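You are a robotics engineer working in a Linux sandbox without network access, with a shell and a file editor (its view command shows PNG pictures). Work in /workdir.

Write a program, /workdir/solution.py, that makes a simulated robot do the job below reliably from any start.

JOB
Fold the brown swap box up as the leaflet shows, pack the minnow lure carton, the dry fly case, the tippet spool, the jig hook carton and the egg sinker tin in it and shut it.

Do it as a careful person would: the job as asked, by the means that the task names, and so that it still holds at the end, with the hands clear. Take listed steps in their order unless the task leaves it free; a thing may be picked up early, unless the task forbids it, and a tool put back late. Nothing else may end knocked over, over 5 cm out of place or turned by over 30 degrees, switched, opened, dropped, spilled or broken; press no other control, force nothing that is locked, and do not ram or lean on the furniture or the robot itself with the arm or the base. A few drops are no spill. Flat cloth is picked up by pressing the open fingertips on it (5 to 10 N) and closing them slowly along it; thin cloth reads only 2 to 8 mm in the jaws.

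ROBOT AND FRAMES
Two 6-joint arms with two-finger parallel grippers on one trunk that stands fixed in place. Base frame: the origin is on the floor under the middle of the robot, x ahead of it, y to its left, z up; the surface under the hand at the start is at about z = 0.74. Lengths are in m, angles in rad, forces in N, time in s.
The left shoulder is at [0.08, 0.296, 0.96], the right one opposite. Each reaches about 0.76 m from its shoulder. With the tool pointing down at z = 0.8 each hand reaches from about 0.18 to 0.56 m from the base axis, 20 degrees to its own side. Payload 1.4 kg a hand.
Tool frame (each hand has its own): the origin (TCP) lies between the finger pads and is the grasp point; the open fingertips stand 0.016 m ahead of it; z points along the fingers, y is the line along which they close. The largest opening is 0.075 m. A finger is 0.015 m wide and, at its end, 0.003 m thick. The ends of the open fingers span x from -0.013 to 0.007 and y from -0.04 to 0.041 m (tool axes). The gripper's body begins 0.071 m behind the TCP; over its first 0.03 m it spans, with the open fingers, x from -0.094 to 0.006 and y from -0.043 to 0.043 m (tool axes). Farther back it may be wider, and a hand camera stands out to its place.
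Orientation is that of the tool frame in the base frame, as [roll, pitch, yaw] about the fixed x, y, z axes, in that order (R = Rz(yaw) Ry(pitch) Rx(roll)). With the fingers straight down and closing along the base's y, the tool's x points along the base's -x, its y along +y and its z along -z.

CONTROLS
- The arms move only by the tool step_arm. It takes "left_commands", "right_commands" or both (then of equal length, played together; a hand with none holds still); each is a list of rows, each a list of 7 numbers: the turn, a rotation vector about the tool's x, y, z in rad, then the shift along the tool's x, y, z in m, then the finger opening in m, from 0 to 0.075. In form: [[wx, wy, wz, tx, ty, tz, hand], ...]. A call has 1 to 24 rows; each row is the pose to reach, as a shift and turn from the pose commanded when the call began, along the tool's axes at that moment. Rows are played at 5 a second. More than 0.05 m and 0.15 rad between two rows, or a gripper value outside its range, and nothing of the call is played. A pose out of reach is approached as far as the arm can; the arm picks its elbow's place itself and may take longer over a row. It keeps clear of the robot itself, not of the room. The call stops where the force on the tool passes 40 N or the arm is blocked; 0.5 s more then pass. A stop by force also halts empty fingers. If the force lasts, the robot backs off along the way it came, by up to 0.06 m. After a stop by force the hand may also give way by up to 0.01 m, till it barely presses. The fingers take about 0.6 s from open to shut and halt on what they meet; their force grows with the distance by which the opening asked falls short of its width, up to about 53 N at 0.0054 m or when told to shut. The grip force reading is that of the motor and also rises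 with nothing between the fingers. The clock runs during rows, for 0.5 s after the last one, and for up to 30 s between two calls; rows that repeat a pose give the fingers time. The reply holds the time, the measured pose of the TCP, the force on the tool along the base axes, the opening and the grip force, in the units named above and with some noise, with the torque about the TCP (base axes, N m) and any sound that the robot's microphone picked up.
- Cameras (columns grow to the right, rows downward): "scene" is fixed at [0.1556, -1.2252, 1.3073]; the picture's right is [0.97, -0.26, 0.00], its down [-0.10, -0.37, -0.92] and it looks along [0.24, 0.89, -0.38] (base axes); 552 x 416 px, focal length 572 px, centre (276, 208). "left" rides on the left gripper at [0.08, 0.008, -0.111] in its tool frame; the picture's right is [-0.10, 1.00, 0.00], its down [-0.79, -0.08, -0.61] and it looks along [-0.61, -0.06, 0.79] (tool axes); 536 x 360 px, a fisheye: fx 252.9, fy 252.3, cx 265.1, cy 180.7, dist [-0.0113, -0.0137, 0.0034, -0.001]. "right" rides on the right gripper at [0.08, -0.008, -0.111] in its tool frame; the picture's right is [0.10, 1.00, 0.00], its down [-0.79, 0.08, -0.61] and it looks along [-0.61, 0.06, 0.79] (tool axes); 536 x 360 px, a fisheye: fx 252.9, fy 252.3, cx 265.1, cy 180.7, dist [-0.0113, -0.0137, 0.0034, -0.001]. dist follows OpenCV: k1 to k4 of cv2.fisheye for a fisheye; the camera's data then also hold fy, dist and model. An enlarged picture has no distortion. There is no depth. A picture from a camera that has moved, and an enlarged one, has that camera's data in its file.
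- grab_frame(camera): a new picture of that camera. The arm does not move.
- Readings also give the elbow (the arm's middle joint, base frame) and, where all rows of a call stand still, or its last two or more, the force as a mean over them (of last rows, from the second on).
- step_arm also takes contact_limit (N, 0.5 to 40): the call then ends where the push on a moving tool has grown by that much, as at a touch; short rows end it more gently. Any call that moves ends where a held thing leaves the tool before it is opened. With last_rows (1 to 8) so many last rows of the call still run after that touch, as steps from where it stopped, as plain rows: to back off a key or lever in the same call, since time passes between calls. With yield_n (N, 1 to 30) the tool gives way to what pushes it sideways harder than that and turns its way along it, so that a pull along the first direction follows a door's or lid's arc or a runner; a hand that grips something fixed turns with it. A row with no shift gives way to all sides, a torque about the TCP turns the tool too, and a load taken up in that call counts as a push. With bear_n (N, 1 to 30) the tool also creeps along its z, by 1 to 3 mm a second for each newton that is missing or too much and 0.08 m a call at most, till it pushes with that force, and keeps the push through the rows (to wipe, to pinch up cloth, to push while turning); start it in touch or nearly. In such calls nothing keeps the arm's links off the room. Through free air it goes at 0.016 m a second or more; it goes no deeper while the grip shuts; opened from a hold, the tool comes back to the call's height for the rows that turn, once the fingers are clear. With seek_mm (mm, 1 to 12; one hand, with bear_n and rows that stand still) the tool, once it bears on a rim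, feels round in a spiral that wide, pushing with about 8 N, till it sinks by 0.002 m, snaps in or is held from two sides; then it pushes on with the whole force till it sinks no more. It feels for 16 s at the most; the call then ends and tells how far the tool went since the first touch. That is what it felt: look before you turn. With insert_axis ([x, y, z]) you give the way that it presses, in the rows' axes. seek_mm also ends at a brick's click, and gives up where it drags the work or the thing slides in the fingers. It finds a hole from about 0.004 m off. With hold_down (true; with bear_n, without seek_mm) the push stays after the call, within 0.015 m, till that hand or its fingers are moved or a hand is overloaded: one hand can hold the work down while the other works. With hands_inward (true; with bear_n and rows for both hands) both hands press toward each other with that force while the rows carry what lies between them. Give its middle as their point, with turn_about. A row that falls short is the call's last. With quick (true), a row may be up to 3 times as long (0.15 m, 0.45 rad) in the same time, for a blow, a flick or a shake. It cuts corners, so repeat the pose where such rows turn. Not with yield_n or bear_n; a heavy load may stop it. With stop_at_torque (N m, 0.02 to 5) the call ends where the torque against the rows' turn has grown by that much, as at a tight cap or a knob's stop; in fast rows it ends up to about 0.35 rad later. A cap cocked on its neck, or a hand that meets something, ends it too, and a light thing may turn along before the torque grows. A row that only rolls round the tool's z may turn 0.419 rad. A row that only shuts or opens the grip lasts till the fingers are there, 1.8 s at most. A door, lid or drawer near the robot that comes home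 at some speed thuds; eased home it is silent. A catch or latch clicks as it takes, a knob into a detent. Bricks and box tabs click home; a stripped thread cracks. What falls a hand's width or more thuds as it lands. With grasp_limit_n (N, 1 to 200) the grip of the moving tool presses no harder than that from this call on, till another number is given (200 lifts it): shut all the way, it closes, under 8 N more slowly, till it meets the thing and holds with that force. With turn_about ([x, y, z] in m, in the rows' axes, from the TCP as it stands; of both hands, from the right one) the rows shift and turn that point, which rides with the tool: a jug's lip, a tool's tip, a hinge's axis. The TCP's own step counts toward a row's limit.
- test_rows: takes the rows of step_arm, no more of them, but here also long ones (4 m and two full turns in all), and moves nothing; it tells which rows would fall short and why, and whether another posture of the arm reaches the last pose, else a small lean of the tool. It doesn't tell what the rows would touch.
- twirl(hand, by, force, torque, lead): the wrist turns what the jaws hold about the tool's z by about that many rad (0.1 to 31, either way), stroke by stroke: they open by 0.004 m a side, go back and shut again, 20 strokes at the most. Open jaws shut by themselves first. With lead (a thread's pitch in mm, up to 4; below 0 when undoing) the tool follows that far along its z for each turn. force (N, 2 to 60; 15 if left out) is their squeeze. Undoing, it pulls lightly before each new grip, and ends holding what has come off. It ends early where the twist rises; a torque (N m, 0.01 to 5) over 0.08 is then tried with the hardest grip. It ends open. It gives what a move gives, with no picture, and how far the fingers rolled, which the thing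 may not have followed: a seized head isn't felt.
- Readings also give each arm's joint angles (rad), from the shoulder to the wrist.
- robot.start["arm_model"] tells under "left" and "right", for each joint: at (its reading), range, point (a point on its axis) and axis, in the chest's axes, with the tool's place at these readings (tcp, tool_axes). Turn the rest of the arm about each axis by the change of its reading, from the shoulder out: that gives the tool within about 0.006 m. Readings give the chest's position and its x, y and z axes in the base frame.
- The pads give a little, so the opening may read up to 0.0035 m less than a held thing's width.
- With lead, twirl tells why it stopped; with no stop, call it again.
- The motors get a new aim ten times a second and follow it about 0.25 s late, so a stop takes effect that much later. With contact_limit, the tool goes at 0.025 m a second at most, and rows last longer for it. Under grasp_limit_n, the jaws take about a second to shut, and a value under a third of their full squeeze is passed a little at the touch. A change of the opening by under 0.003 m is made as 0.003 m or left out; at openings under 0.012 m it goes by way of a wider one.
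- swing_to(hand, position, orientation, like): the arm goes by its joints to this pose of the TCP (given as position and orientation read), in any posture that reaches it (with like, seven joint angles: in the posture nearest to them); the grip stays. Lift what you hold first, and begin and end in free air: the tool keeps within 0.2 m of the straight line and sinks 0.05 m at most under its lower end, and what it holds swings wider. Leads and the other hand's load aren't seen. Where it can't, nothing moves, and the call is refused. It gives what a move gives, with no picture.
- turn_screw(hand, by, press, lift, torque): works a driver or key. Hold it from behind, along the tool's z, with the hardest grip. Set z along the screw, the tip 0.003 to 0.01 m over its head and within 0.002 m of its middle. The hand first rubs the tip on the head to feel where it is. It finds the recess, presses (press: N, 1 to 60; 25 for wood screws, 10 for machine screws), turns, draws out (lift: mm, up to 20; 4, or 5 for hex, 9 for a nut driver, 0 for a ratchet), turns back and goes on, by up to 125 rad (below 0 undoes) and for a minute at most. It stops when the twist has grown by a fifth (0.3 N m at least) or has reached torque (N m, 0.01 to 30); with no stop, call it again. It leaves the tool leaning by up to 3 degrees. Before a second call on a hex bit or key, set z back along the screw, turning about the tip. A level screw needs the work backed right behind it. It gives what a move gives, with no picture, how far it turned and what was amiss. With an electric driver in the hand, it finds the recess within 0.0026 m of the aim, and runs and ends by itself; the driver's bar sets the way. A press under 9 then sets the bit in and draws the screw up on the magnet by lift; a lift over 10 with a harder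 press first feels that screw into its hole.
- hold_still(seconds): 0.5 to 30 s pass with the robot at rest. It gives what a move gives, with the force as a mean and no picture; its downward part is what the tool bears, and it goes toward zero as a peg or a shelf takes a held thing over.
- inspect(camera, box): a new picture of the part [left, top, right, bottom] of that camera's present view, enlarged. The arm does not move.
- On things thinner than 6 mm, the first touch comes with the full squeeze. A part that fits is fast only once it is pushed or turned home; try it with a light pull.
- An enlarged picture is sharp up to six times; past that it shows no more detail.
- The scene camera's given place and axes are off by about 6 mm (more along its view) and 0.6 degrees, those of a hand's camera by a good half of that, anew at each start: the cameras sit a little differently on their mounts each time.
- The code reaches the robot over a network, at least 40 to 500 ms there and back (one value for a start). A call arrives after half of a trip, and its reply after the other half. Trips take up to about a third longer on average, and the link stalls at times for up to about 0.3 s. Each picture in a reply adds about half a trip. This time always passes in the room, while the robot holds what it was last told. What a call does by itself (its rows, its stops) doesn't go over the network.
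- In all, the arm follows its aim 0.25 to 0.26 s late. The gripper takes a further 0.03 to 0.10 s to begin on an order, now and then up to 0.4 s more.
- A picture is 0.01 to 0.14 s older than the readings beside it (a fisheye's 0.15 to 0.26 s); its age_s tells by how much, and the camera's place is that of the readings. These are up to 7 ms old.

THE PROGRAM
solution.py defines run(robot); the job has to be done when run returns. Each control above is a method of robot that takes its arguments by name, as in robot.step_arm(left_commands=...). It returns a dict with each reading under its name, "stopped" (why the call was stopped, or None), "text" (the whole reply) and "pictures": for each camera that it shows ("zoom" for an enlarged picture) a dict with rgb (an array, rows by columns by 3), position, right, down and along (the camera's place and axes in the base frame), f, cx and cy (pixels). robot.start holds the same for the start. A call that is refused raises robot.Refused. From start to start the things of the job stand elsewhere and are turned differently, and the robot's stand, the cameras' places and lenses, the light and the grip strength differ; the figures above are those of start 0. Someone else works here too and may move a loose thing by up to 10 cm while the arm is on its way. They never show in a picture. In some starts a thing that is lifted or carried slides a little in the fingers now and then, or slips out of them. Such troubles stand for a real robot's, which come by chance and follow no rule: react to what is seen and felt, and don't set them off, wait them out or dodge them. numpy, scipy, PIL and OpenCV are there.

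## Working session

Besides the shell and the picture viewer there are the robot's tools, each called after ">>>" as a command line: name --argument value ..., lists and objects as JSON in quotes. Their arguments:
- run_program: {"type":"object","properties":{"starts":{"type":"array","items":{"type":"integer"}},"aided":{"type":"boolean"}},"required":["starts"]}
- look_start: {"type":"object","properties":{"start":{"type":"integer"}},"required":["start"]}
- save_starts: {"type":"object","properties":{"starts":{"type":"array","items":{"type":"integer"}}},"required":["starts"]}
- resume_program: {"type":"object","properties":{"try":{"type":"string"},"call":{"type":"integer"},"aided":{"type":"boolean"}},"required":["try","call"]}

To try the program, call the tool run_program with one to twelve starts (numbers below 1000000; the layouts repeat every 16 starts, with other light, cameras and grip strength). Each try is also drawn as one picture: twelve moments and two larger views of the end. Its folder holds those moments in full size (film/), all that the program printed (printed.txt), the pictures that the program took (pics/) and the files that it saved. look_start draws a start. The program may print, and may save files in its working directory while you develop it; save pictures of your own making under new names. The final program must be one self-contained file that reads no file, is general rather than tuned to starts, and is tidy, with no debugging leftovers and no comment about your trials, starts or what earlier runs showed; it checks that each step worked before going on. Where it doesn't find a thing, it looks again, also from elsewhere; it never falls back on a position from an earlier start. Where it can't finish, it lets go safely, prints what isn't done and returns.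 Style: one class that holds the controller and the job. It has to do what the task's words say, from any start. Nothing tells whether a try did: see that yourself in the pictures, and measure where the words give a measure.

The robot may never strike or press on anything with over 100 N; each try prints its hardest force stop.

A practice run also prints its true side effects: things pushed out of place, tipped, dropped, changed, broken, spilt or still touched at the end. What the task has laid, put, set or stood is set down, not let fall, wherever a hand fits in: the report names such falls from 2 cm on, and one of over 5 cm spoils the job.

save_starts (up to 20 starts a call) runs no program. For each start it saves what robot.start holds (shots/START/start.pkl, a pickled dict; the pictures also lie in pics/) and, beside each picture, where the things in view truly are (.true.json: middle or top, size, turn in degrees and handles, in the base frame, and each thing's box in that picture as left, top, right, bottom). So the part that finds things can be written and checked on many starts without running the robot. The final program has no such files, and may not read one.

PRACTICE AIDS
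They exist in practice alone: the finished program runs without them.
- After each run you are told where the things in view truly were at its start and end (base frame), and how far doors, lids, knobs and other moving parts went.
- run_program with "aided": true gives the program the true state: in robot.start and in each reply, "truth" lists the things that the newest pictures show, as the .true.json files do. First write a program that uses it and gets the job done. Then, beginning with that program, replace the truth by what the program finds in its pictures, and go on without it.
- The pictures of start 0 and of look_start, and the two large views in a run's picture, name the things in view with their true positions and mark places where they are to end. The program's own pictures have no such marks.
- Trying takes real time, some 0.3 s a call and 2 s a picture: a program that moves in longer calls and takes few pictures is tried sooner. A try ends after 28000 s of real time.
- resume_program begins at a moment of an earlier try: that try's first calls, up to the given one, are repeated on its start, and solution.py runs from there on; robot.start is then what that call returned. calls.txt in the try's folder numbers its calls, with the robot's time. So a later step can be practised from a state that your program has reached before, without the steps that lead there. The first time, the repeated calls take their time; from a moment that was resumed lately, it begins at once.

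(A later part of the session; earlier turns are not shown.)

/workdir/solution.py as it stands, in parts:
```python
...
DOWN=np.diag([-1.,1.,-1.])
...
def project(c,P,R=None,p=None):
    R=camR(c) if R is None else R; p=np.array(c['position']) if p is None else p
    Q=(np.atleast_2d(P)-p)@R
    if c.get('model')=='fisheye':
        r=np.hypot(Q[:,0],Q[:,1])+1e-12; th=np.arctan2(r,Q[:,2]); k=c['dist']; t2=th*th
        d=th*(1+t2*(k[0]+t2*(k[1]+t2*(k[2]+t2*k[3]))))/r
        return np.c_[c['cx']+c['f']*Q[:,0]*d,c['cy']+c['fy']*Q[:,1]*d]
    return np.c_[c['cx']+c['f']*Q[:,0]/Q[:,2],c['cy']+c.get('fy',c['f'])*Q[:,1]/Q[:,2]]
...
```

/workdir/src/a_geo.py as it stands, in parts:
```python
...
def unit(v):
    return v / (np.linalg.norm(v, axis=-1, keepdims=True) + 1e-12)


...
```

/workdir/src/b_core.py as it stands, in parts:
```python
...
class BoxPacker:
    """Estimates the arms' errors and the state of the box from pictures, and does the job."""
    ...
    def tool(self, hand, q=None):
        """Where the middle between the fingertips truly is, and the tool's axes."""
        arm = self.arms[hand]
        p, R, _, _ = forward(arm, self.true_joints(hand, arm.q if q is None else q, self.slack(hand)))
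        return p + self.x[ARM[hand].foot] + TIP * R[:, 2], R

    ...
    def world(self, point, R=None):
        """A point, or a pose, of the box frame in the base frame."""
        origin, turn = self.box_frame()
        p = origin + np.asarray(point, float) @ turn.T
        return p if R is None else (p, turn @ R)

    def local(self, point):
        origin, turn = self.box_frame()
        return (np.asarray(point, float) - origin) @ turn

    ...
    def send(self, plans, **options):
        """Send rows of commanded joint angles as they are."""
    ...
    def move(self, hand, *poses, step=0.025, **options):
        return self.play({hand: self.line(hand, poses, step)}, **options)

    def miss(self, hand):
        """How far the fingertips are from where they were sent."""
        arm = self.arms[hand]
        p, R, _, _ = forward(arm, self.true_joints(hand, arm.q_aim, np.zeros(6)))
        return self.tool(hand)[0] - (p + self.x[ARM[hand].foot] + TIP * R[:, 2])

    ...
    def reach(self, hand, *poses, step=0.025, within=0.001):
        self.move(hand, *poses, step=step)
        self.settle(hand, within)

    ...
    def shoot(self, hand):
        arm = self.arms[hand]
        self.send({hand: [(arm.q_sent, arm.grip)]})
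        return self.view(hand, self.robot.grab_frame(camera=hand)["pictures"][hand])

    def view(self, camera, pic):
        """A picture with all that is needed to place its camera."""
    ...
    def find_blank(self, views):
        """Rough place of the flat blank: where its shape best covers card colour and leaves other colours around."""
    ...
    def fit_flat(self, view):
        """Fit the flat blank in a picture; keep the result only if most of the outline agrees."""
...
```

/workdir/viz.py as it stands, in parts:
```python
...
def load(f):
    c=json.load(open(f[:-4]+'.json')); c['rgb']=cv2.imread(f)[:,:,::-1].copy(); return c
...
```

```bash
cd /workdir && cat src/b_core.py
```

```text
class Failed(Exception):
    """A step of the job could not be done."""


class BoxPacker:
    """Estimates the arms' errors and the state of the box from pictures, and does the job."""

    def __init__(self, robot):
        self.robot = robot
        self.arms = {}
        chest = vec(*robot.start["chest position"])
        for hand in HANDS:
            model = robot.start["arm_model"][hand]
            limits = np.array(model["range"])[JOINTS]
            self.arms[hand] = SimpleNamespace(
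                at=np.array(model["at"])[JOINTS], low=limits[:, 0] + 0.04, high=limits[:, 1] - 0.04,
                points=np.array(model["point"])[JOINTS] + chest, axes=unit(np.array(model["axis"])[JOINTS]),
                tcp=np.array(model["tcp"]) + chest, tool=squared(np.array(model["tool_axes"]).T),
                drag=vec(0.004, 0.013, 0.009, 0.009, 0.010, 0.007), way=np.zeros(6), grip=OPEN)
        self.take_readings(robot.start)
        for hand, arm in self.arms.items():
            arm.sent = arm.read
            arm.q_sent = arm.q.copy()
            arm.q_aim = arm.q.copy()
        self.x = np.zeros(STATES)
        spread = np.zeros(STATES)
        spread[BOX] = 0.02, 0.02, 0.002, 1e-4, 1e-4, 0.05
        spread[FOLDS] = 1e-4
        spread[SCENE] = 0.012, 0.012, 0.012, 0.008, 0.008, 0.008
        for part in ARM.values():
            spread[part.joints] = np.radians([1, 1.8, 1.8, 1.8, 1.5, 1.5, .15, .2, .4, .4, .3, .3, .2, .1, .1, .1, .1, .1])
            spread[part.foot] = 0.002
            spread[part.mount] = 0.005, 0.005, 0.005, 0.0035, 0.0035, 0.0035
        self.P = np.diag(spread ** 2)
        self.x[2] = TABLE

    # ------------------------------------------------------------------ readings and frames

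    def take_readings(self, reply):
        for hand, arm in self.arms.items():
            arm.read = (vec(*reply[hand + "_position"]), Rotation.from_euler("xyz", reply[hand + "_orientation"]).as_matrix())
            arm.q = np.array(reply[hand + "_joint angles"])[JOINTS]
            arm.gap = reply[hand + "_finger_gap"]
            arm.force = vec(*reply[hand + "_ft_force"])

    def true_joints(self, hand, q, slack):
        return q + error_terms(self.arms[hand], q, slack) @ self.x[ARM[hand].joints]

    def slack(self, hand):
        arm = self.arms[hand]
        return np.tanh((arm.q_sent - arm.q) / 0.003)

    def tool(self, hand, q=None):
        """Where the middle between the fingertips truly is, and the tool's axes."""
        arm = self.arms[hand]
        p, R, _, _ = forward(arm, self.true_joints(hand, arm.q if q is None else q, self.slack(hand)))
        return p + self.x[ARM[hand].foot] + TIP * R[:, 2], R

    def box_frame(self):
        return self.x[0:3].copy(), rot(self.x[3:6])

    def world(self, point, R=None):
        """A point, or a pose, of the box frame in the base frame."""
        origin, turn = self.box_frame()
        p = origin + np.asarray(point, float) @ turn.T
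        return p if R is None else (p, turn @ R)

    def local(self, point):
        origin, turn = self.box_frame()
        return (np.asarray(point, float) - origin) @ turn

    def angle(self, name):
        return math.degrees(self.x[FOLDS][NAMES.index(name)])

    def expect(self, name, degrees, spread):
        """Replace what is known about a crease."""
        i = FOLDS.start + NAMES.index(name)
        self.x[i] = math.radians(degrees)
        self.P[i, :] = self.P[:, i] = 0
        self.P[i, i] = math.radians(spread) ** 2

    def loosen(self, shift, degrees):
        """Allow for the box having slid."""
        self.P[[0, 1, 5], [0, 1, 5]] += vec(shift, shift, math.radians(degrees)) ** 2

    # ------------------------------------------------------------------ motion

    def solve(self, hand, tip, R, seed):
        """The joint readings at which the fingertips truly are at a pose, and by how much they miss it."""
        arm = self.arms[hand]
        error = self.true_joints(hand, seed, np.zeros(6)) - seed
        p = tip - TIP * R[:, 2] - self.x[ARM[hand].foot]
        q, miss = inverse(arm, p, R, seed + error)
        if np.abs(q - error - seed).max() > 0.05:
            error = self.true_joints(hand, q - error, np.zeros(6)) - (q - error)
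        return np.clip(q - error, arm.low, arm.high), miss

    def line(self, hand, poses, step):
        """Joint angles and openings for rows along straight lines through poses (tip, axes, opening)."""
        arm = self.arms[hand]
        q, grip = arm.q_aim, arm.grip
        p0, R0, _, _ = forward(arm, self.true_joints(hand, q, np.zeros(6)))
        p0 = p0 + self.x[ARM[hand].foot] + TIP * R0[:, 2]
        rows = []
        for p, R, gap in poses:
            R, gap = R0 if R is None else R, grip if gap is None else gap
            turn = unrot(R0.T @ R)
            n = max(1, math.ceil(max(np.linalg.norm(p - p0) / step, np.linalg.norm(turn) / min(0.09, 12 * step)) - 0.01))
            for t in np.arange(1, n + 1) / n:
                q, miss = self.solve(hand, p0 + (p - p0) * t, R0 @ rot(turn * t), q)
                if miss > 0.004:
                    raise Failed("the %s hand does not reach %s" % (hand, np.round(p, 3)))
                rows.append((q, grip + (gap - grip) * t))
            p0, R0, grip = p, R, gap
        return rows

    def play(self, plans, **options):
        """Run rows of joint angles, leading each joint by its friction. Tells whether they all ran."""
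        leads = {}
        for hand, rows in plans.items():
            arm, leads[hand] = self.arms[hand], []
            last = arm.q
            for q, grip in rows:
                moving = np.abs(q - last) > 0.0015
                arm.way = np.where(moving, np.sign(q - last), arm.way)
                last = np.where(moving, q, last)
                lash = self.x[ARM[hand].joints][12:] * arm.way
                leads[hand].append((q - lash + arm.way * arm.drag, grip))
            arm.q_aim = rows[-1][0]
        return self.send(leads, **options)

    def send(self, plans, **options):
        """Send rows of commanded joint angles as they are."""
        count = max(map(len, plans.values()))
        poses = {hand: [(*forward(self.arms[hand], q)[:2], q, grip) for q, grip in rows + rows[-1:] * (count - len(rows))]
                 for hand, rows in plans.items()}
        for first in range(0, count, 24):
            commands = {}
            for hand, rows in poses.items():
                p0, R0 = self.arms[hand].sent
                commands[hand + "_commands"] = [
                    [*map(float, unrot(R0.T @ R)), *map(float, (p - p0) @ R0), float(np.clip(grip, 0, OPEN))]
                    for p, R, _, grip in rows[first:first + 24]]
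            reply = self.robot.step_arm(**commands, **options)
            self.take_readings(reply)
            self.note(reply)
            for hand, rows in poses.items():
                arm = self.arms[hand]
                p, R, arm.q_sent, arm.grip = rows[first:first + 24][-1]
                arm.sent = (p, R)
                if reply["stopped"]:
                    arm.sent, arm.q_sent, arm.q_aim = arm.read, arm.q.copy(), arm.q.copy()
            if reply["stopped"]:
                return False
        return True

    def note(self, reply):
        pass

    def move(self, hand, *poses, step=0.025, **options):
        return self.play({hand: self.line(hand, poses, step)}, **options)

    def miss(self, hand):
        """How far the fingertips are from where they were sent."""
        arm = self.arms[hand]
        p, R, _, _ = forward(arm, self.true_joints(hand, arm.q_aim, np.zeros(6)))
        return self.tool(hand)[0] - (p + self.x[ARM[hand].foot] + TIP * R[:, 2])

    def settle(self, hand, within=0.001):
        """In free air, trim the command joint by joint till the hand is where it was sent."""
        arm = self.arms[hand]
        for attempt in range(5):
            lead = arm.q_sent - arm.q
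            if attempt == 0:
                trailing = lead * arm.way > 0.3 * arm.drag
                arm.drag = np.where(trailing, 0.8 * arm.drag + 0.2 * np.minimum(np.abs(lead), 2 * arm.drag), arm.drag)
            if np.linalg.norm(self.miss(hand)) < within:
                break
            short = arm.q_aim - self.x[ARM[hand].joints][12:] * self.slack(hand) - arm.q
            onward = short * lead > 0
            trim = np.where(onward, arm.q_sent + short, arm.q + short + np.sign(short) * 0.85 * arm.drag)
            off = np.abs(short) > 0.0012
            arm.way = np.where(off, np.sign(short), arm.way)
            self.send({hand: [(np.where(off, trim, arm.q_sent), arm.grip)]})

    def reach(self, hand, *poses, step=0.025, within=0.001):
        self.move(hand, *poses, step=step)
        self.settle(hand, within)

    # ------------------------------------------------------------------ pictures

    def shoot(self, hand):
        arm = self.arms[hand]
        self.send({hand: [(arm.q_sent, arm.grip)]})
        return self.view(hand, self.robot.grab_frame(camera=hand)["pictures"][hand])

    def view(self, camera, pic):
        """A picture with all that is needed to place its camera."""
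        view = SimpleNamespace(camera=camera, pic=pic, rgb=pic["rgb"].astype(np.float32), wobble=np.zeros(6))
        view.hidden = np.zeros(pic["rgb"].shape[:2], np.uint8)
        if camera in HANDS:
            arm = self.arms[camera]
            view.q, view.gap, view.terms = arm.q, arm.gap, error_terms(arm, arm.q, self.slack(camera))
            p, R = self.mount(camera)
            for part in finger_parts(arm.gap):
                dense = (part[:, None, None] + (part[None, :, None] - part[:, None, None]) * vec(0, .33, .66)[:, None]).reshape(-1, 3)
                cv2.fillConvexPoly(view.hidden, cv2.convexHull(project(pic, (dense - p) @ R).astype(np.int32)), 1)
            margin = 9 if self.P[ARM[camera].mount, ARM[camera].mount][4, 4] < 0.001 ** 2 else 25
            view.hidden = cv2.dilate(view.hidden, np.ones((margin, margin), np.uint8))
            rows, columns = np.indices(view.hidden.shape)
            view.hidden[np.hypot(columns - pic["cx"], rows - pic["cy"]) > 250] = 1
        view.hidden[:3], view.hidden[-3:], view.hidden[:, :3], view.hidden[:, -3:] = 1, 1, 1, 1
        return view

    def mount(self, hand):
        p, R = camera_mount(hand)
        error = self.x[ARM[hand].mount]
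        return p + error[3:], rot(error[:3]) @ R

    def camera(self, view):
        """Place and axes of a picture's camera, and how its turn and shift depend on the state and the wobble."""
        J = np.zeros((6, STATES + 6))
        if view.camera == "scene":
            pic = view.pic
            J[:, SCENE] = np.eye(6)
            axes = squared(np.c_[pic["right"], pic["down"], pic["along"]])
            return vec(*pic["position"]) + self.x[SCENE][3:], rot(self.x[SCENE][:3]) @ axes, J
        part = ARM[view.camera]
        p, R, points, axes = forward(self.arms[view.camera], view.q + view.terms @ self.x[part.joints])
        offset, turn = self.mount(view.camera)
        eye = p + R @ offset
        J[:, part.joints] = np.r_[axes.T, np.cross(axes, eye - points).T] @ view.terms
        J[3:, part.foot] = np.eye(3)
        J[:, part.mount] = np.kron(np.eye(2), R)
        J[:, STATES:] = np.eye(6)
        return eye + self.x[part.foot] + view.wobble[3:], rot(view.wobble[:3]) @ R @ turn, J

    def unhidden(self, view, uv):
        height, width = view.hidden.shape
        return view.hidden[np.clip(uv[..., 1], 0, height - 1).astype(int), np.clip(uv[..., 0], 0, width - 1).astype(int)] == 0

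    def normals(self, pic, Q, tangent, outward):
        """Pixels of edge points, the edges' outward normals there, and the pixels gained along them per metre."""
        uv = project(pic, Q)
        slopes = np.stack([(project(pic, Q + 1e-5 * e) - uv) / 1e-5 for e in np.eye(3)], -1)
        along = unit(np.einsum("nij,nj->ni", slopes, tangent))
        n = np.c_[along[:, 1], -along[:, 0]]
        gain = np.einsum("ni,nij->nj", n, slopes)
        side = np.where((gain * outward).sum(1) < 0, -1.0, 1.0)[:, None]
        return uv, n * side, gain * side

    def steepest(self, image, uv, n, reach, blur):
        """Where an image falls most steeply along normals, and how steeply."""
        d = np.arange(-math.ceil(reach) - 3, math.ceil(reach) + 3.01, 0.5)
        fall = -2 * ndimage.gaussian_filter1d(sample(image, uv[:, None] + n[:, None] * d[:, None]), 2 * blur, axis=1, order=1)
        k = np.where(np.abs(d) <= reach + 0.25, fall, -1e9).argmax(1)
        a, b, c = (fall[np.arange(len(k)), k + i] for i in (-1, 0, 1))
        peak = (b >= a) & (b >= c)
        return d[k] + 0.25 * np.clip((a - c) / np.minimum(a - 2 * b + c, -1e-9), -1, 1), np.where(peak, b, 0)

    def fit(self, view, measure, schedule):
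        """Update the state from one picture; measure(view, reach) gives Jacobian, residuals and their spread."""
        prior = np.r_[self.x, np.zeros(6)]
        information = np.zeros((STATES + 6,) * 2)
        information[:STATES, :STATES] = np.linalg.inv(self.P)
        information[STATES:, STATES:] = np.diag(1 / vec(.002, .002, .002, .0005, .0005, .0005) ** 2)
        for reach in schedule:
            J, r, spread = measure(view, reach)
            state, step = np.r_[self.x, view.wobble], np.zeros(STATES + 6)
            for _ in range(6):
                w = 1 / (spread ** 2 + (r - J @ step) ** 2 * (spread / max(0.5, reach / 4)) ** 2)
                H = information + J.T @ (J * w[:, None])
                step = np.linalg.solve(H, J.T @ (w * r) + information @ (prior - state))
            self.x, view.wobble = (state + step)[:STATES], (state + step)[STATES:]
        self.P = np.linalg.inv(H)[:STATES, :STATES]
        return r - J @ step

    def finger_edges(self, view, reach):
        p, R = self.mount(view.camera)
        points, tangents, outward = finger_outline(view.gap)
        uv, n, gain = self.normals(view.pic, (points - p) @ R, tangents @ R, outward @ R)
        offset, strength = self.steepest(-view.rgb[..., 0], uv, n, reach, max(0.75, reach / 8))
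        J = np.zeros((len(uv), STATES + 6))
        gain = gain @ R.T
        J[:, ARM[view.camera].mount] = np.c_[np.cross(gain, points - p), -gain]
        good = strength > 12 / max(1, reach / 6)
        return J[good], offset[good], np.full(good.sum(), 1.0)

    def flat_edges(self, view, reach):
        """The outline of the blank while it lies flat."""
        eye, axes, twist = self.camera(view)
        origin, turn = self.box_frame()
        points, outward = FLAT
        arms = points @ turn.T
        outward = outward @ turn.T
        uv, n, gain = self.normals(view.pic, (arms + origin - eye) @ axes, np.cross(outward, UP) @ axes, outward @ axes)
        red, green, blue = np.moveaxis(view.rgb, 2, 0)
        if reach > 5:
            total = red + green + blue + 30
            image = 400 * (np.clip((red - blue) / total, -.1, .12) + np.clip((red - green) / total, -.1, 0) + 0.1 * np.log(red + 20))
        else:
            image = red.copy()
        offset, strength = self.steepest(image, uv, n, reach, max(0.65, reach / 8))
        view.looked = self.unhidden(view, uv)
        good = view.looked & (strength > 0.25 * np.median(strength[view.looked]) if view.looked.any() else False)
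        gain = gain @ axes.T
        J = np.c_[np.cross(gain, arms + origin - eye), -gain] @ twist
        J[:, BOX] = np.c_[gain, np.cross(arms, gain)]
        return J[good], offset[good], np.full(good.sum(), 0.8)

    def top_view(self, view, xs, ys, z):
        """A picture laid onto a level plane, and which of it is seen."""
        eye, axes, _ = self.camera(view)
        grid = np.stack([*np.meshgrid(xs, ys, indexing="ij"), np.full((len(xs), len(ys)), z)], -1)
        uv = project(view.pic, (grid - eye) @ axes)
        return sample(view.rgb, uv), self.unhidden(view, uv)

    def find_blank(self, views):
        """Rough place of the flat blank: where its shape best covers card colour and leaves other colours around."""
        cell = 0.005
        xs, ys = np.arange(-0.1, 1.1, cell), np.arange(-1.0, 0.8, cell)
        evidence = np.zeros((len(xs), len(ys)), np.float32)
        for view in views:
            top, seen = self.top_view(view, xs, ys, TABLE + CARD)
            red, green, blue = np.moveaxis(top, 2, 0)
            warm = np.clip((red - blue) / (top.sum(2) + 30), -0.1, 0.1) + 2 * np.clip((red - green) / (top.sum(2) + 30), -0.1, 0)
            warm += 0.05 * np.log(red + 20)
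            evidence += seen * np.clip((warm - np.median(warm[seen])) / 0.08, -1.5, 1)
        best = (-np.inf,)
        for yaw in range(-30, 31, 3):
            shape = np.zeros((141, 141), np.uint8)
            for panel in PANELS.values():
                cv2.fillPoly(shape, [np.round((panel.outline @ rz(yaw)[:2, :2].T)[:, ::-1] / cell + 70).astype(np.int32)], 1)
            rim = cv2.dilate(shape, np.ones((9, 9), np.uint8)) - shape
            inside = shape - 0.7 * cv2.erode(shape, np.ones((11, 11), np.uint8))
            score = cv2.matchTemplate(evidence, (inside / inside.sum() - rim / rim.sum()).astype(np.float32), cv2.TM_CCORR)
            i, j = np.unravel_index(score.argmax(), score.shape)
            best = max(best, (score[i, j], xs[i + 70], ys[j + 70], yaw))
        self.x[[0, 1, 5]] = best[1], best[2], math.radians(best[3])
        return best[0]

    def fit_flat(self, view):
        """Fit the flat blank in a picture; keep the result only if most of the outline agrees."""
        x, P = self.x.copy(), self.P.copy()
        J, _, _ = self.flat_edges(view, 6)
        if len(J) < 30:
            return 0.0
        doubt = np.sqrt(np.einsum("ni,ij,nj->n", J[:, :STATES], P, J[:, :STATES])).mean()
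        residuals = self.fit(view, self.flat_edges, [r for r in (24, 14, 8) if r < 5 * doubt + 6] + [4, 2.5, 2.5])
        share = (np.abs(residuals) < 0.8).sum() / max(view.looked.sum(), 1)
        if share < 0.6:
            self.x, self.P = x, P
        return share


def flat_samples():
    points, outward = [], []
    edges = [(a, b) for panel in PANELS.values() for a, b in zip(panel.outline, np.roll(panel.outline, -1, 0))]
    shared = {tuple(np.r_[b, a].round(4)) for a, b in edges}
    for a, b in edges:
        length = np.linalg.norm(b - a)
        if length > 0.008 and tuple(np.r_[a, b].round(4)) not in shared:
            for t in np.linspace(0.003, length - 0.003, max(2, int(length / 0.005))):
                p = a + (b - a) * t / length
                if not (abs(abs(p[0]) - 0.103) < 0.003 and 0.07 < abs(p[1]) < 0.126):
                    points.append([*p, CARD])
                    outward.append([(b - a)[1] / length, (a - b)[0] / length, 0])
    return np.array(points), np.array(outward)


FLAT = flat_samples()
```

```bash
cd /workdir && ls && ls runs && cat t8.py && cat mont.py && cat viz.py && cat solution.py | tail -80
```

```text
e1.py
e2.py
e3.py
geo.py
mk.sh
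model.py
mont.py
pics
rob.py
runs
shots
solution.py
src
start0
t1.py
t2.py
t3.py
t4.py
t5.py
t6.py
t7.py
t8.py
v
viz.py
002_start2
003_start2
004_start0
005_start2
006_start15
007_start15
007_start4
exec(open('src/a_geo.py').read()+open('src/b_core.py').read())
import pickle,json,time
from types import SimpleNamespace as NS
for i in range(16):
    s=pickle.load(open(f'shots/{i}/start.pkl','rb'))
    o=[t for t in json.load(open(f'shots/{i}/pics/000_scene.true.json'))['things'] if t['name']=='brown swap box'][0]['centre']
    b=BoxPacker(NS(start=s)); t=time.time()
    V={c:b.view(c,s['pictures'][c]) for c in ('scene','right')}
    sc=b.find_blank([V['right']]); e0=((b.x[:2]-o[:2])*1e3).round(),np.degrees(b.x[5]).round()
    sc=b.find_blank(V.values()); e=((b.x[:2]-o[:2])*1e3).round(),np.degrees(b.x[5]).round()
    sh=[b.fit_flat(V['right']),b.fit_flat(V['scene'])]
    r=b.fit(V['right'],b.finger_edges,[14,8,4,2,2])
    print(i,round(sc,2),e0,e,np.round(sh,2),((b.x[:2]-o[:2])*1e3).round(),np.degrees(b.x[5]).round(1),len(r),r.std().round(2),(b.x[ARM['right'].mount][3:]*1e3).round(1),round(time.time()-t,1))
import sys,cv2,numpy as np
def mont(files,out,cols=4,scale=1.0,labels=None):
    ims=[cv2.imread(f) if isinstance(f,str) else f for f in files]
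    ims=[cv2.resize(i,None,fx=scale,fy=scale,interpolation=cv2.INTER_AREA if scale<1 else cv2.INTER_CUBIC) for i in ims]
    h=max(i.shape[0] for i in ims); w=max(i.shape[1] for i in ims)
    rows=(len(ims)+cols-1)//cols
    M=np.zeros((rows*h,cols*w,3),np.uint8)
    for k,i in enumerate(ims):
        r,c=divmod(k,cols); M[r*h:r*h+i.shape[0],c*w:c*w+i.shape[1]]=i
        lab=labels[k] if labels else (files[k].split('/')[-1] if isinstance(files[k],str) else str(k))
        cv2.putText(M,lab,(c*w+3,r*h+14),0,0.5,(0,0,0),3);cv2.putText(M,lab,(c*w+3,r*h+14),0,0.5,(0,255,255),1)
    cv2.imwrite(out,M)
if __name__=='__main__':
    mont(sys.argv[4:],sys.argv[1],int(sys.argv[2]),float(sys.argv[3]))
from geo import *
import json
from mont import mont
def load(f):
    c=json.load(open(f[:-4]+'.json')); c['rgb']=cv2.imread(f)[:,:,::-1].copy(); return c
def rectify(c,o,xr=(-.17,.17),yr=(-.34,.2),z=.743,s=3000,R=None,p=None):
    # picture: right = -y, up = +x
    ys=np.arange(yr[1],yr[0],-1/s); xs=np.arange(xr[1],xr[0],-1/s)
    X,Y=np.meshgrid(xs,ys,indexing='ij')
    uv=project(c,np.c_[X.ravel()+o[0],Y.ravel()+o[1],np.full(X.size,z)],R,p).astype(np.float32).reshape(*X.shape,2)
    return cv2.remap(c['rgb'][:,:,::-1],uv[...,0],uv[...,1],cv2.INTER_CUBIC)
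def grid(im,xr=(-.17,.17),yr=(-.34,.2),s=3000,st=.02):
    im=im.copy()
    for x in np.arange(math.ceil(xr[0]/st)*st,xr[1],st):
        for y in np.arange(math.ceil(yr[0]/st)*st,yr[1],st):
            cv2.circle(im,(int((yr[1]-y)*s),int((xr[1]-x)*s)),1,(255,0,0),-1)
        cv2.putText(im,'%d'%round(x*1e3),(0,int((xr[1]-x)*s)+4),0,.4,(0,255,255),1)
    for y in np.arange(math.ceil(yr[0]/st)*st,yr[1],st): cv2.putText(im,'%d'%round(y*1e3),(int((yr[1]-y)*s)-12,12),0,.4,(0,255,255),1)
    return im
            pp,RR,P,X=s.fk(q,True)
            e=np.r_[p-pp,.2*cv2.Rodrigues(R@RR.T)[0].ravel()]
            if np.linalg.norm(e)<1e-5: break
            J=np.r_[np.cross(X,pp-P).T,.2*X.T]
            dq=np.linalg.solve(J.T@J+1e-4*np.eye(6),J.T@e)
            dq*=min(1,.4/(np.abs(dq).max()+1e-9))
            q=np.clip(q+dq,s.rng[:,0],s.rng[:,1])
        return q,np.linalg.norm(e)
import json
H=('left','right')
class Rob:
    def __init__(s,robot):
        s.r=robot; s.last=robot.start; s.cmd={}; s.grip={}; s.n=0; s.verbose=False
        s.truth=robot.start.get('truth')
        for h in H:
            s.cmd[h]=s.pose(h); s.grip[h]=min(.075,s.last[h+'_finger_gap'])
    def pose(s,h): return A(s.last[h+'_position']),frpy(s.last[h+'_orientation'])
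    def call(s,name,**k):
        r=getattr(s.r,name)(**k); s.n+=1
        if 'left_position' in r: s.last=r
        if r.get('truth'): s.truth=r['truth']
        if s.verbose: print('#',s.n,name,list(r.get('pictures',{})),r['text'])
        if r.get('stopped'): print('#',s.n,'STOP',r['stopped'])
        return r
    def swing(s,h,p,R):
        r=s.call('swing_to',hand=h,position=list(map(float,p)),orientation=rpy(R)); s.cmd[h]=(A(p,float),R); return r
    def path(s,h,wps,v=.03,w=.12):
        p0,R0=s.cmd[h]; g0=s.grip[h]; out=[]
        for wp in wps:
            p=p0 if wp[0] is None else A(wp[0],float); R=R0 if len(wp)<2 or wp[1] is None else wp[1]; g=g0 if len(wp)<3 or wp[2] is None else wp[2]
            d=logr(R0.T@R); n=max(1,int(math.ceil(max(np.linalg.norm(p-p0)/v,np.linalg.norm(d)/w)-1e-6)))
            for i in range(1,n+1): out.append((p0+(p-p0)*i/n,R0@rv(d*i/n),g0+(g-g0)*i/n))
            p0,R0,g0=p,R,g
        return out
    def play(s,paths,**k):
        n=max(len(v) for v in paths.values()); r=None
        for a in range(0,n,24):
            args={}; end={}
            for h,P in paths.items():
                p0,R0=s.cmd[h]; seg=[P[min(i,len(P)-1)] for i in range(a,min(n,a+24))]
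                args[h+'_commands']=[[*map(float,logr(R0.T@R)),*map(float,R0.T@(p-p0)),float(np.clip(g,0,.075))] for p,R,g in seg]; end[h]=seg[-1]
            r=s.call('step_arm',**args,**k)
            for h,e in end.items(): s.cmd[h]=e[:2]; s.grip[h]=e[2]
            if r['stopped']:
                for h in end: s.cmd[h]=s.pose(h)
                break
        return r
    def go(s,h,*wps,v=.03,w=.12,**k): return s.play({h:s.path(h,wps,v,w)},**k)
    def show(s,h,tag=''):
        p,R=s.pose(h); pc,Rc=s.cmd[h]
        print('#',s.n,tag,h,'t',s.last['time_s'],'p',p.round(4),'err',((p-pc)*1e3).round(1),np.degrees(logr(R@Rc.T)).round(1),'F',s.last[h+'_ft_force'],'gap',s.last[h+'_finger_gap'])
    def angles(s):
        print('   ',{t['name'][15:]:t['now'] for t in s.truth if 'now' in t},[(t['centre'],t['yaw'],t['tilt']) for t in s.truth if t['name']=='brown swap box'])
import pickle
def run(robot):
    b=Rob(robot)
    c=A([t['centre'] for t in b.truth if t['name']=='brown swap box'][0]); c[2]=.74
    rng=np.random.default_rng(1); log=[]
    park={'left':A([.3,.35,.98]),'right':A([.3,-.42,.98])}
    b.play({h:b.path(h,[(park[h],DOWN)]) for h in H})
    for h in H:
        K=Kin(robot.start['arm_model'][h]); q=A(b.last[h+'_joint angles'])[[0,1,3,4,5,6]]; n=0
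        while n<24:
            tip=c+[rng.uniform(-.08,.13),rng.uniform(-.2 if h=='right' else -.05,.12),rng.uniform(.04,.16)]
            az=math.degrees(math.atan2(tip[1]-(.3 if h=='left' else -.3),tip[0]-.06))
            R=Rz(az)@Ry(-rng.uniform(-15,45))@Rx(rng.uniform(-35,35))@Rz(rng.uniform(-100,100))@DOWN
            p=tip-.016*R[:,2]
            P=b.path(h,[(p,R,rng.choice([0,.075]))]); qq=q; ok=True
            for pp,RR,g in P:
                qq,e=K.ik(pp,RR,qq)
                pts=pp+A([[x,y,z] for x in(-.094,.01) for y in(-.05,.05) for z in(-.07,-.22)]+[[.11,0,-.12]])@RR.T
                if e>1e-4 or (np.abs(qq-K.rng.T)<.08).any() or pts[:,0].min()<.2 or pts[:,2].min()<.79 or (pts[:,0]-c[0]-.17-.57*(pts[:,2]-.74)).max()>0: ok=False;break
            if not ok: continue
            q=qq; n+=1
            r=b.play({h:P+[P[-1]]}); b.show(h)
            if 'short' in r['text']: print(r['text'])
            g=b.call('grab_frame',camera=h)
            log.append(dict(h=h,cmd=b.cmd[h],r={k:v for k,v in r.items() if k!='pictures'},g=g,qc=q))
        b.go(h,(b.cmd[h][0]+[0,0,.05],),(park[h],DOWN))
    pickle.dump(dict(start=robot.start,log=log,c=c),open('log.pkl','wb'))
```

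View /workdir/start0/pics/000_scene.png

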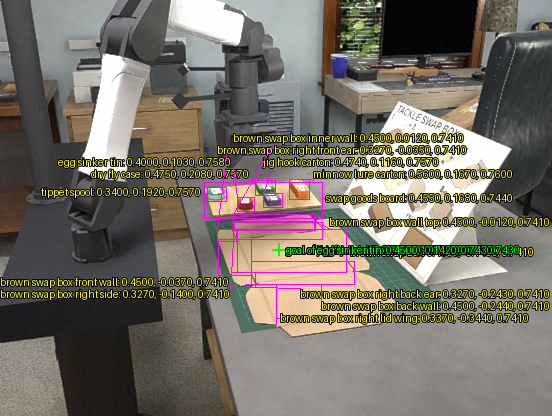

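```bash
cd /workdir && python3 - <<'E'
import json
t=json.load(open('shots/15/pics/000_scene.true.json'))
print(t.keys())
for k in t['things']: print(k)
print(json.load(open('shots/15/pics/000_scene.json')))
E
ls runs/007_start15 runs/007_start15/film; head -5 runs/007_start15/calls.txt
```

```text
dict_keys(['time_s', 'things'])
{'name': 'brown swap box', 'centre': [0.4, -0.09, 0.741], 'size': [0.203, 0.163, 0.003], 'yaw': -180.0, 'tilt': 0, 'foot_top_z': [0.74, 0.743], 'box': [212, 238, 363, 292]}
{'name': 'minnow lure carton', 'centre': [0.505, 0.23, 0.76], 'size': [0.09, 0.03, 0.024], 'yaw': -90.0, 'tilt': 0, 'foot_top_z': [0.748, 0.772], 'box': [242, 191, 271, 210]}
{'name': 'brown swap box inside', 'top': [0.4, -0.092, 0.743], 'size': [0.176, 0.126], 'yaw': -180.0}
{'name': 'dry fly case', 'centre': [0.42, 0.27, 0.757], 'size': [0.066, 0.044, 0.018], 'yaw': -90.0, 'tilt': 0, 'foot_top_z': [0.748, 0.766], 'box': [202, 195, 230, 211]}
{'name': 'tippet spool', 'centre': [0.49, 0.136, 0.757], 'size': [0.05, 0.05, 0.018], 'yaw': 102.0, 'tilt': 0, 'foot_top_z': [0.748, 0.766], 'box': [258, 206, 281, 220]}
{'name': 'jig hook carton', 'centre': [0.42, 0.178, 0.757], 'size': [0.046, 0.038, 0.018], 'yaw': -90.0, 'tilt': 0, 'foot_top_z': [0.748, 0.766], 'box': [220, 205, 244, 220]}
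{'name': 'egg sinker tin', 'centre': [0.339, 0.27, 0.758], 'size': [0.042, 0.042, 0.02], 'yaw': 23.0, 'tilt': 0, 'foot_top_z': [0.748, 0.768], 'box': [172, 199, 192, 213]}
{'name': 'brown swap box right side', 'centre': [0.277, -0.09, 0.741], 'moves': 'turns', 'axis': [0.0, 1.0, 0.0], 'pivot': [0.298, -0.09, 0.741], 'now': 0.0, 'shut_open': [90.0, 0.0], 'box': [193, 256, 253, 295]}
{'name': 'brown swap box right front ear', 'centre': [0.277, 0.015, 0.741], 'handles': [[0.281, 0.036, 0.741]], 'moves': 'turns', 'axis': [1.0, 0.0, 0.0], 'pivot': [0.276, -0.012, 0.741], 'now': -0.0, 'shut_open': [90.0, 0.0], 'box': [184, 246, 211, 259]}
{'name': 'brown swap box front wall', 'centre': [0.4, 0.013, 0.741], 'moves': 'turns', 'axis': [1.0, 0.0, 0.0], 'pivot': [0.4, -0.009, 0.741], 'now': -0.0, 'shut_open': [90.0, 0.0], 'box': [203, 232, 310, 256]}
{'name': 'brown swap box right back ear', 'centre': [0.277, -0.193, 0.741], 'handles': [[0.281, -0.211, 0.741]], 'moves': 'turns', 'axis': [-1.0, 0.0, 0.0], 'pivot': [0.276, -0.169, 0.741], 'now': 0.0, 'shut_open': [90.0, 0.0], 'box': [231, 290, 267, 309]}
{'name': 'brown swap box wall top', 'centre': [0.4, 0.038, 0.741], 'moves': 'turns', 'axis': [1.0, 0.0, 0.0], 'pivot': [0.4, 0.034, 0.741], 'now': -0.0, 'shut_open': [90.0, 0.0], 'box': [204, 231, 297, 248]}
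{'name': 'brown swap box inner wall', 'centre': [0.4, 0.062, 0.741], 'handles': [[0.4, 0.075, 0.741]], 'moves': 'turns', 'axis': [1.0, 0.0, 0.0], 'pivot': [0.4, 0.041, 0.741], 'now': 0.0, 'shut_open': [90.0, 0.0], 'box': [197, 226, 295, 247]}
{'name': 'brown swap box back wall', 'centre': [0.4, -0.194, 0.741], 'moves': 'turns', 'axis': [-1.0, 0.0, 0.0], 'pivot': [0.4, -0.172, 0.741], 'now': -0.0, 'shut_open': [90.0, 0.0], 'box': [254, 267, 381, 304]}
{'name': 'swap goods board', 'centre': [0.4, 0.23, 0.744], 'size': [0.19, 0.28, 0.008], 'yaw': -90.0, 'tilt': 0, 'foot_top_z': [0.74, 0.748], 'box': [141, 197, 290, 236]}
{'name': 'brown swap box right lid wing', 'centre': [0.287, -0.294, 0.741], 'handles': [[0.276, -0.304, 0.741]], 'moves': 'turns', 'axis': [0.0, 1.0, 0.0], 'pivot': [0.303, -0.292, 0.741], 'now': 0.0, 'shut_open': [90.0, 0.0], 'box': [263, 303, 330, 355]}
{'position': [-0.0129, -0.7894, 1.0664], 'right': [0.8743, -0.4855, 0.0], 'down': [-0.1324, -0.2384, -0.9621], 'along': [0.4671, 0.8411, -0.2727], 'f': 509.9, 'cx': 276.0, 'cy': 208.0, 'age_s': 0.037}
runs/007_start15:
calls.txt
film
film.png
log.pkl
pics
printed.txt
solution.py

runs/007_start15/film:
00_0s.png
01_14s.png
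02_28s.png
03_46s.png
04_57s.png
05_70s.png
06_84s.png
07_100s.png
08_116s.png
09_141s.png
10_163s.png
11_176s.png
1 3.2 s step_arm
2 7.5 s step_arm
3 7.7 s grab_frame
4 9.8 s step_arm
5 9.9 s grab_frame
```

```bash
cd /workdir && mkdir -p dev exp && cat > dev/harness.py <<'E'


import pickle, base64, zlib, time, traceback
np.set_printoptions(suppress=True, linewidth=200)
LOG = open('log.txt', 'w')
def log(*a):
    print(*a, file=LOG, flush=True)
class Counter:
    def __init__(s, r, n):
        s.r = r; s.n = n; s.start = r.start; s.Refused = r.Refused; s.truth = {}; s.t = 0; s.pics = 0; s.last = r.start
        s.eat(r.start)
    def eat(s, r):
        for t in r.get('truth') or []:
            s.truth[t['name'].replace('brown swap box ', '')] = dict(t, n=s.n)
    def __getattr__(s, k):
        f = getattr(s.r, k)
        def g(**a):
            s.n += 1
            r = f(**a); s.eat(r); s.t = r.get('time_s', s.t)
            if 'left_position' in r: s.last = r
            txt = r['text']
            if r.get('stopped'): log('#', s.n, 'STOP', r['stopped'])
            for w in ('sound', 'short', 'click', 'thud', 'left the'):
                if w in txt:
                    log('#', s.n, 'TEXT', [l for l in txt.split('\n') if w in l][:2]); break
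            return r
        return g
class Dev(BoxPacker):
    def __init__(s, robot):
        s.raw = robot
        if CHECK:
            d = pickle.loads(zlib.decompress(base64.b85decode(CHECK)))
            s.robot = Counter(robot, d.pop('n')); s.robot.truth = d.pop('truth'); s.__dict__.update(d)
        else:
            BoxPacker.__init__(s, Counter(robot, 0))
    def mark(s, name):
        s.send({'right': [(s.arms['right'].q_sent, s.arms['right'].grip)]})
        d = {k: v for k, v in s.__dict__.items() if k not in ('robot', 'raw')}
        d['n'] = s.robot.n; d['truth'] = s.robot.truth
        pickle.dump(d, open('ck_%s.pkl' % name, 'wb')); log('MARK', name, s.robot.n, s.robot.t)
    def show(s, h, tag=''):
        p, R = s.tool(h); a = s.arms[h]
        log('#', s.robot.n, tag, h, 't', s.robot.t, 'tip', (s.local(p) * 1e3).round(1), 'miss', (s.miss(h) * 1e3).round(1), 'F', a.force, 'gap', a.gap, 'grip', s.robot.last[h + '_grip_force'])
    def angles(s, tag=''):
        T = s.robot.truth; n = max(t['n'] for t in T.values()) if T else 0
        b = T.get('brown swap box')
        log('   ', tag, {k.replace('right ', 'N').replace('left ', 'F'): t['now'] for k, t in T.items() if 'now' in t and t['n'] == n and abs(t['now']) > .4}, b and (b['centre'], b['yaw'], b['tilt']))
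    def snap(s, tag='', at=(0, 0, .02), half=.2):
        if not hasattr(s, 'scenepic'):
            s.scenepic = {k: v for k, v in s.robot.grab_frame(camera='scene')['pictures']['scene'].items() if k != 'rgb'}
        pic = s.scenepic
        Q = (s.world(at) - pic['position']) @ np.c_[pic['right'], pic['down'], pic['along']]
        u, v = project(pic, Q); w = half * pic['f'] / Q[2]
        r = s.robot.inspect(camera='scene', box=[int(max(0, u - w)), int(max(0, v - w * .75)), int(min(552, u + w)), int(min(416, v + w * .75))])
        cv2.imwrite('s_%04d_%s.jpg' % (s.robot.n, tag), r['pictures']['zoom']['rgb'][:, :, ::-1])
        s.angles(tag)
    def hand_snap(s, h, tag=''):
        v = s.shoot(h)
        cv2.imwrite('s_%04d_%s.jpg' % (s.robot.n, tag), v.pic['rgb'][:, :, ::-1]); s.angles(tag)
        pickle.dump(dict(q=v.q, gap=v.gap, terms=v.terms, camera=h, pic=v.pic, x=s.x, P=s.P, truth=s.robot.truth), open('v_%04d_%s.pkl' % (s.robot.n, tag), 'wb'))
        return v
def run(robot):
    b = Dev(robot)
    try:
        main(b)
    except Exception:
        log(traceback.format_exc()); print(traceback.format_exc()[-600:])
E
cat > mk.py <<'E'
import sys,base64,zlib,glob,pickle
# mk.py exp.py [ckfile]
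src=''.join(open(f).read() for f in sorted(glob.glob('src/*.py')))
ck=''
if len(sys.argv)>2:
    raw=open(sys.argv[2],'rb').read(); ck=base64.b85encode(zlib.compress(raw)).decode(); print('resume at call',pickle.loads(raw)['n'])
open('solution.py','w').write(src+'\nCHECK = %r\n'%ck+open('dev/harness.py').read()+open('dev/common.py').read()+open(sys.argv[1]).read())
E
cat > dev/common.py <<'E'
def axes(z, y):
    z = unit(np.asarray(z, float)); y = unit(y - z * (z @ y))
    return np.c_[np.cross(y, z), y, z]
def lean(heading, tilt, roll=0):
    """fingers point down, tipped by tilt toward heading; roll about the vertical before tipping"""
    return rz(heading) @ ry(-tilt) @ rz(-heading) @ rz(roll) @ DOWN
PARK = {'left': vec(.3, .38, .96), 'right': vec(.3, -.45, .96)}
def calibrate(b):
    s = b.raw.start
    V = {c: b.view(c, s['pictures'][c]) for c in ('scene', 'right')}
    b.find_blank(V.values()); log([b.fit_flat(V['right']), b.fit_flat(V['scene'])])
    b.move('right', (PARK['right'], DOWN, OPEN))
    for h in HANDS:
        foot = b.arms[h].points[0]
        for x, y, z, t, sd, r in [(-.06, -.02, .12, 0, 0, 0), (-.02, -.06, .05, 20, 25, 60), (0, 0, .08, 10, -25, 95), (.04, 0, .12, 35, 0, 0), (0, -.02, .05, 20, -30, -50), (-.04, .02, .1, 0, 20, -90), (-.05, 0, .03, 10, 0, 0)]:
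            tip = b.world((x, y + (.03 if h == 'left' else -.03), z)); d = tip - foot
            az = math.degrees(math.atan2(d[1], d[0])); extra = max(0, (np.hypot(d[0], d[1]) - .42) / .0045)
            R = rz(az) @ ry(-t - extra) @ rx(sd) @ rz(r) @ DOWN
            try:
                b.move(h, (tip, R, OPEN))
            except Failed as e:
                log(e); continue
            v = b.shoot(h); before = b.local(b.tool(h)[0])
            r = b.fit(v, b.finger_edges, [14, 8, 4, 2, 2] if b.P[ARM[h].mount, ARM[h].mount][4, 4] > .001 ** 2 else [2, 2])
            sh = b.fit_flat(v)
            log(h, round(sh, 2), len(r), r.std().round(2), 'shift', ((b.local(b.tool(h)[0]) - before) * 1e3).round(1), 'miss', (b.miss(h) * 1e3).round(1))
        b.move(h, (b.tool(h)[0] + .06 * UP, None, None), (PARK[h], DOWN, 0))
    log('box', b.x[:6].round(4))
E
cat > exp/e4.py <<'E'
def main(b):
    calibrate(b); b.mark('cal')
    for h, R in (('right', DOWN), ('left', lean(-45, 25, -45))):
        b.reach(h, (b.world((0, 0, .08)), R, 0), (b.world((0, 0, .012)), R, 0)); b.show(h, 'above')
        for z in (9, 6, 4, 2, 0, -3, -6, -10, -15, -20):
            b.move(h, (b.world((0, 0, z / 1e3)), R, 0), (b.world((0, 0, z / 1e3)), R, 0)); b.show(h, 'z%d' % z)
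        b.snap('touch')
        b.move(h, (b.world((0, 0, .08)), R, 0), (PARK[h], DOWN, 0))
E
python3 mk.py exp/e4.py && python3 -c "import solution" ; rm -f log.txt
```

```text
(no output)
```

>>> run_program --starts '[15]' --aided true

```text
start 15: the program ran to its end; ended at 132 s after 84 calls; force stops 0; side effects: none; picture: runs/008_start15/film.png
truly, at the start (base frame, m): brown swap box middle [0.4, -0.09, 0.741], turned -180.0 degrees; minnow lure carton middle [0.505, 0.23, 0.76], turned -90.0 degrees; brown swap box inside top [0.4, -0.092, 0.743], turned -180.0 degrees; dry fly case middle [0.42, 0.27, 0.757], turned -90.0 degrees; tippet spool middle [0.49, 0.136, 0.757], turned 102.0 degrees; jig hook carton middle [0.42, 0.178, 0.757], turned -90.0 degrees; egg sinker tin middle [0.339, 0.27, 0.758], turned 23.0 degrees; brown swap box right side middle [0.277, -0.09, 0.741], turned to 0.0 degrees (shut 90.0, open 0.0); brown swap box right front ear middle [0.277, 0.015, 0.741], turned to -0.0 degrees (shut 90.0, open 0.0); brown swap box front wall middle [0.4, 0.013, 0.741], turned to -0.0 degrees (shut 90.0, open 0.0); brown swap box right back ear middle [0.277, -0.193, 0.741], turned to 0.0 degrees (shut 90.0, open 0.0); brown swap box wall top middle [0.4, 0.038, 0.741], turned to -0.0 degrees (shut 90.0, open 0.0); brown swap box inner wall middle [0.4, 0.062, 0.741], turned to 0.0 degrees (shut 90.0, open 0.0); brown swap box back wall middle [0.4, -0.194, 0.741], turned to -0.0 degrees (shut 90.0, open 0.0); swap goods board middle [0.4, 0.23, 0.744], turned -90.0 degrees; brown swap box right lid wing middle [0.287, -0.294, 0.741], turned to 0.0 degrees (shut 90.0, open 0.0)
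truly, at the end (base frame, m): brown swap box middle [0.402, -0.092, 0.742], turned 180.0 degrees; minnow lure carton middle [0.505, 0.23, 0.76], turned -90.0 degrees; brown swap box inside top [0.402, -0.094, 0.743], turned 180.0 degrees; dry fly case middle [0.42, 0.27, 0.757], turned -90.0 degrees; tippet spool middle [0.49, 0.136, 0.757], turned 102.0 degrees; jig hook carton middle [0.42, 0.178, 0.757], turned -90.0 degrees; egg sinker tin middle [0.339, 0.27, 0.758], turned 23.0 degrees; brown swap box lid flap middle [0.402, -0.387, 0.741], turned to 0.0 degrees (shut 90.0, open 0.0); brown swap box right lid wing middle [0.289, -0.296, 0.742], turned to 0.0 degrees (shut 90.0, open 0.0); swap goods board middle [0.4, 0.23, 0.744], turned -90.0 degrees; brown swap box lid middle [0.402, -0.293, 0.741], turned to 0.0 degrees (shut 90.0, open 0.0); brown swap box right back ear middle [0.279, -0.195, 0.742], turned to 0.0 degrees (shut 90.0, open 0.0); brown swap box left lid wing middle [0.515, -0.296, 0.742], turned to 0.0 degrees (shut 90.0, open 0.0); brown swap box back wall middle [0.402, -0.195, 0.742], turned to -0.0 degrees (shut 90.0, open 0.0); brown swap box inner wall middle [0.402, 0.06, 0.742], turned to -0.0 degrees (shut 90.0, open 0.0); brown swap box left back ear middle [0.525, -0.195, 0.742], turned to 0.0 degrees (shut 90.0, open 0.0)
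truly, parts that move: brown swap box right side turns from 90 (shut) to 0 (open) degrees: 0 at the start, 0 to 0 on the way, 0 at the end; brown swap box right front ear turns from 90 (shut) to 0 (open) degrees: -0 at the start, -0 to -0 on the way, 0 at the end; brown swap box front wall turns from 90 (shut) to 0 (open) degrees: -0 at the start, -0 to -0 on the way, 0 at the end; brown swap box right back ear turns from 90 (shut) to 0 (open) degrees: 0 at the start, 0 to 0 on the way, 0 at the end; brown swap box wall top turns from 90 (shut) to 0 (open) degrees: -0 at the start, -0 to -0 on the way, -0 at the end; brown swap box inner wall turns from 90 (shut) to 0 (open) degrees: 0 at the start, 0 to 0 on the way, -0 at the end; brown swap box back wall turns from 90 (shut) to 0 (open) degrees: -0 at the start, -0 to -0 on the way, -0 at the end; brown swap box right lid wing turns from 90 (shut) to 0 (open) degrees: 0 at the start, 0 to 0 on the way, 0 at the end
```

```bash
cd /workdir && cat runs/008_start15/log.txt; ls runs/008_start15
```

```text
[np.float64(1.0), np.float64(0.8373702422145328)]
left 1.0 44 0.14 shift [-1.8  7.3 -3.5] miss [-0.1 -0.  -1.3]
left 0.99 44 0.19 shift [ 0.8 -0.4 -0.6] miss [ 0.4 -0.   0.7]
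left 1.0 43 0.14 shift [-1.8 -1.6  1.4] miss [-1.5  0.4  0.2]
left 0.98 36 0.27 shift [-1.2  0.2 -0.6] miss [ 0.2  1.1 -3.4]
left 0.89 34 0.37 shift [0.2 0.2 0. ] miss [-1.2  0.5 -1. ]
left 1.0 45 0.14 shift [ 0.  -0.1 -0.6] miss [ 0.   1.  -0.4]
left 1.0 45 0.13 shift [-0.3  0.1 -0.8] miss [-1.8  1.7 -3.5]
right 1.0 40 0.18 shift [0.  1.4 6.3] miss [-1.7  2.1 -1.2]
right 1.0 41 0.28 shift [0.  2.3 0.9] miss [-1.5  0.4 -0.7]
right 1.0 46 0.12 shift [-0.3 -0.1 -1. ] miss [ 0.2  0.8 -0.6]
right 1.0 35 0.22 shift [-0.7  0.1 -0.1] miss [-1.5 -1.5 -1.5]
right 0.99 40 0.14 shift [-0.  -0.2 -0.1] miss [-1.2  0.2  0. ]
right 1.0 45 0.12 shift [0.7 0.3 0.2] miss [ 1.6 -1.5 -0. ]
right 1.0 46 0.13 shift [-0.5 -0.3 -0.6] miss [-1.5 -0.3 -2. ]
box [ 0.3959 -0.0917  0.7404 -0.      0.     -0.0077]
MARK cal 46 80.8
# 52 above right t 89.5 tip [-1.4  0.9 11.3] miss [-1.4  0.9 -0.7] F [ 5.3  3.2 -1.7] gap 0.0 grip 39.1
# 53 z9 right t 90.5 tip [-0.8 -2.8  9.5] miss [-0.8 -2.8  0.5] F [-2.4 -1.5  1.5] gap 0.0 grip 39.6
# 54 z6 right t 91.6 tip [-1.4 -2.2  5.1] miss [-1.4 -2.2 -0.9] F [ 0.8 -0.2  0.8] gap 0.0 grip 39.4
# 55 z4 right t 92.6 tip [1.2 0.5 4.6] miss [1.2 0.5 0.6] F [-3.5 -1.7  1.8] gap 0.0 grip 39.4
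# 56 z2 right t 93.7 tip [ 1.4 -0.7  2.3] miss [ 1.4 -0.7  0.3] F [-4.6 -2.1  1.5] gap 0.0 grip 38.8
# 57 z0 right t 94.7 tip [1.5 0.8 1.2] miss [1.5 0.8 1.2] F [-0.6 -1.   2.5] gap 0.0 grip 39.6
# 58 z-3 right t 95.8 tip [ 1.  -0.1  0.8] miss [ 1.  -0.1  3.8] F [2.1 1.8 4.9] gap 0.0 grip 39.1
# 59 z-6 right t 96.8 tip [ 0.8 -0.5  0.1] miss [ 0.8 -0.5  6.1] F [ 0.8 -0.4  8. ] gap 0.0 grip 39.2
# 60 z-10 right t 97.8 tip [ 1.3 -0.3 -0.1] miss [ 1.3 -0.3  9.9] F [0.1 1.1 7.3] gap 0.0 grip 39.3
# 61 z-15 right t 98.9 tip [0.9 0.3 0.1] miss [ 0.9  0.3 15.1] F [-1.5 -2.6  9.8] gap 0.0 grip 39.0
# 62 z-20 right t 100.2 tip [ 0.8  0.8 -0.5] miss [ 0.8  0.8 19.5] F [-1.2 -1.2 10.5] gap 0.0 grip 39.1
    touch {} ([0.4, -0.09, 0.741], 180.0, 0)
# 71 above left t 114.8 tip [ 1.7  1.3 10.9] miss [ 1.8  1.3 -1.1] F [ 0.7 -0.5 -1.7] gap 0.0 grip 39.2
# 72 z9 left t 115.9 tip [ 1.7 -4.1 12.7] miss [ 1.7 -4.1  3.7] F [-2.8  3.5  1.9] gap 0.0 grip 39.5
# 73 z6 left t 116.9 tip [ 1.4 -0.9  7. ] miss [ 1.4 -0.9  1. ] F [-0.6 -0.3  1.4] gap 0.0 grip 39.2
# 74 z4 left t 118.0 tip [ 0.3 -1.1  5.5] miss [ 0.3 -1.1  1.5] F [-0.5  1.3  1.7] gap 0.0 grip 39.4
# 75 z2 left t 119.1 tip [-0.3 -1.4  4.5] miss [-0.3 -1.4  2.5] F [-0.5 -0.6  3.7] gap 0.0 grip 39.3
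# 76 z0 left t 120.3 tip [-0.3 -1.4  4.5] miss [-0.3 -1.4  4.5] F [-1.5 -1.6  4.5] gap 0.0 grip 39.0
# 77 z-3 left t 121.4 tip [ 0.  -1.8  4.7] miss [ 0.  -1.8  7.7] F [-1.2  1.2  4.1] gap 0.0 grip 39.2
# 78 z-6 left t 122.4 tip [ 0.3 -2.1  4.8] miss [ 0.3 -2.1 10.8] F [-1.4  1.   4.4] gap 0.0 grip 39.0
# 79 z-10 left t 123.5 tip [ 0.3 -1.9  3.9] miss [ 0.3 -2.  13.9] F [-2.7  2.3  5.9] gap 0.0 grip 39.4
# 80 z-15 left t 124.5 tip [ 2.2 -3.   3.2] miss [ 2.2 -3.  18.2] F [-2.   1.9  7.9] gap 0.0 grip 39.5
# 81 z-20 left t 125.5 tip [ 3.1 -4.6  3.3] miss [ 3.1 -4.6 23.3] F [-2.   2.2  9.9] gap 0.0 grip 39.2
    touch {} ([0.402, -0.093, 0.741], 180.0, 0)
calls.txt
ck_cal.pkl
film
film.png
log.txt
pics
printed.txt
s_0064_touch.jpg
s_0082_touch.jpg
solution.py
```

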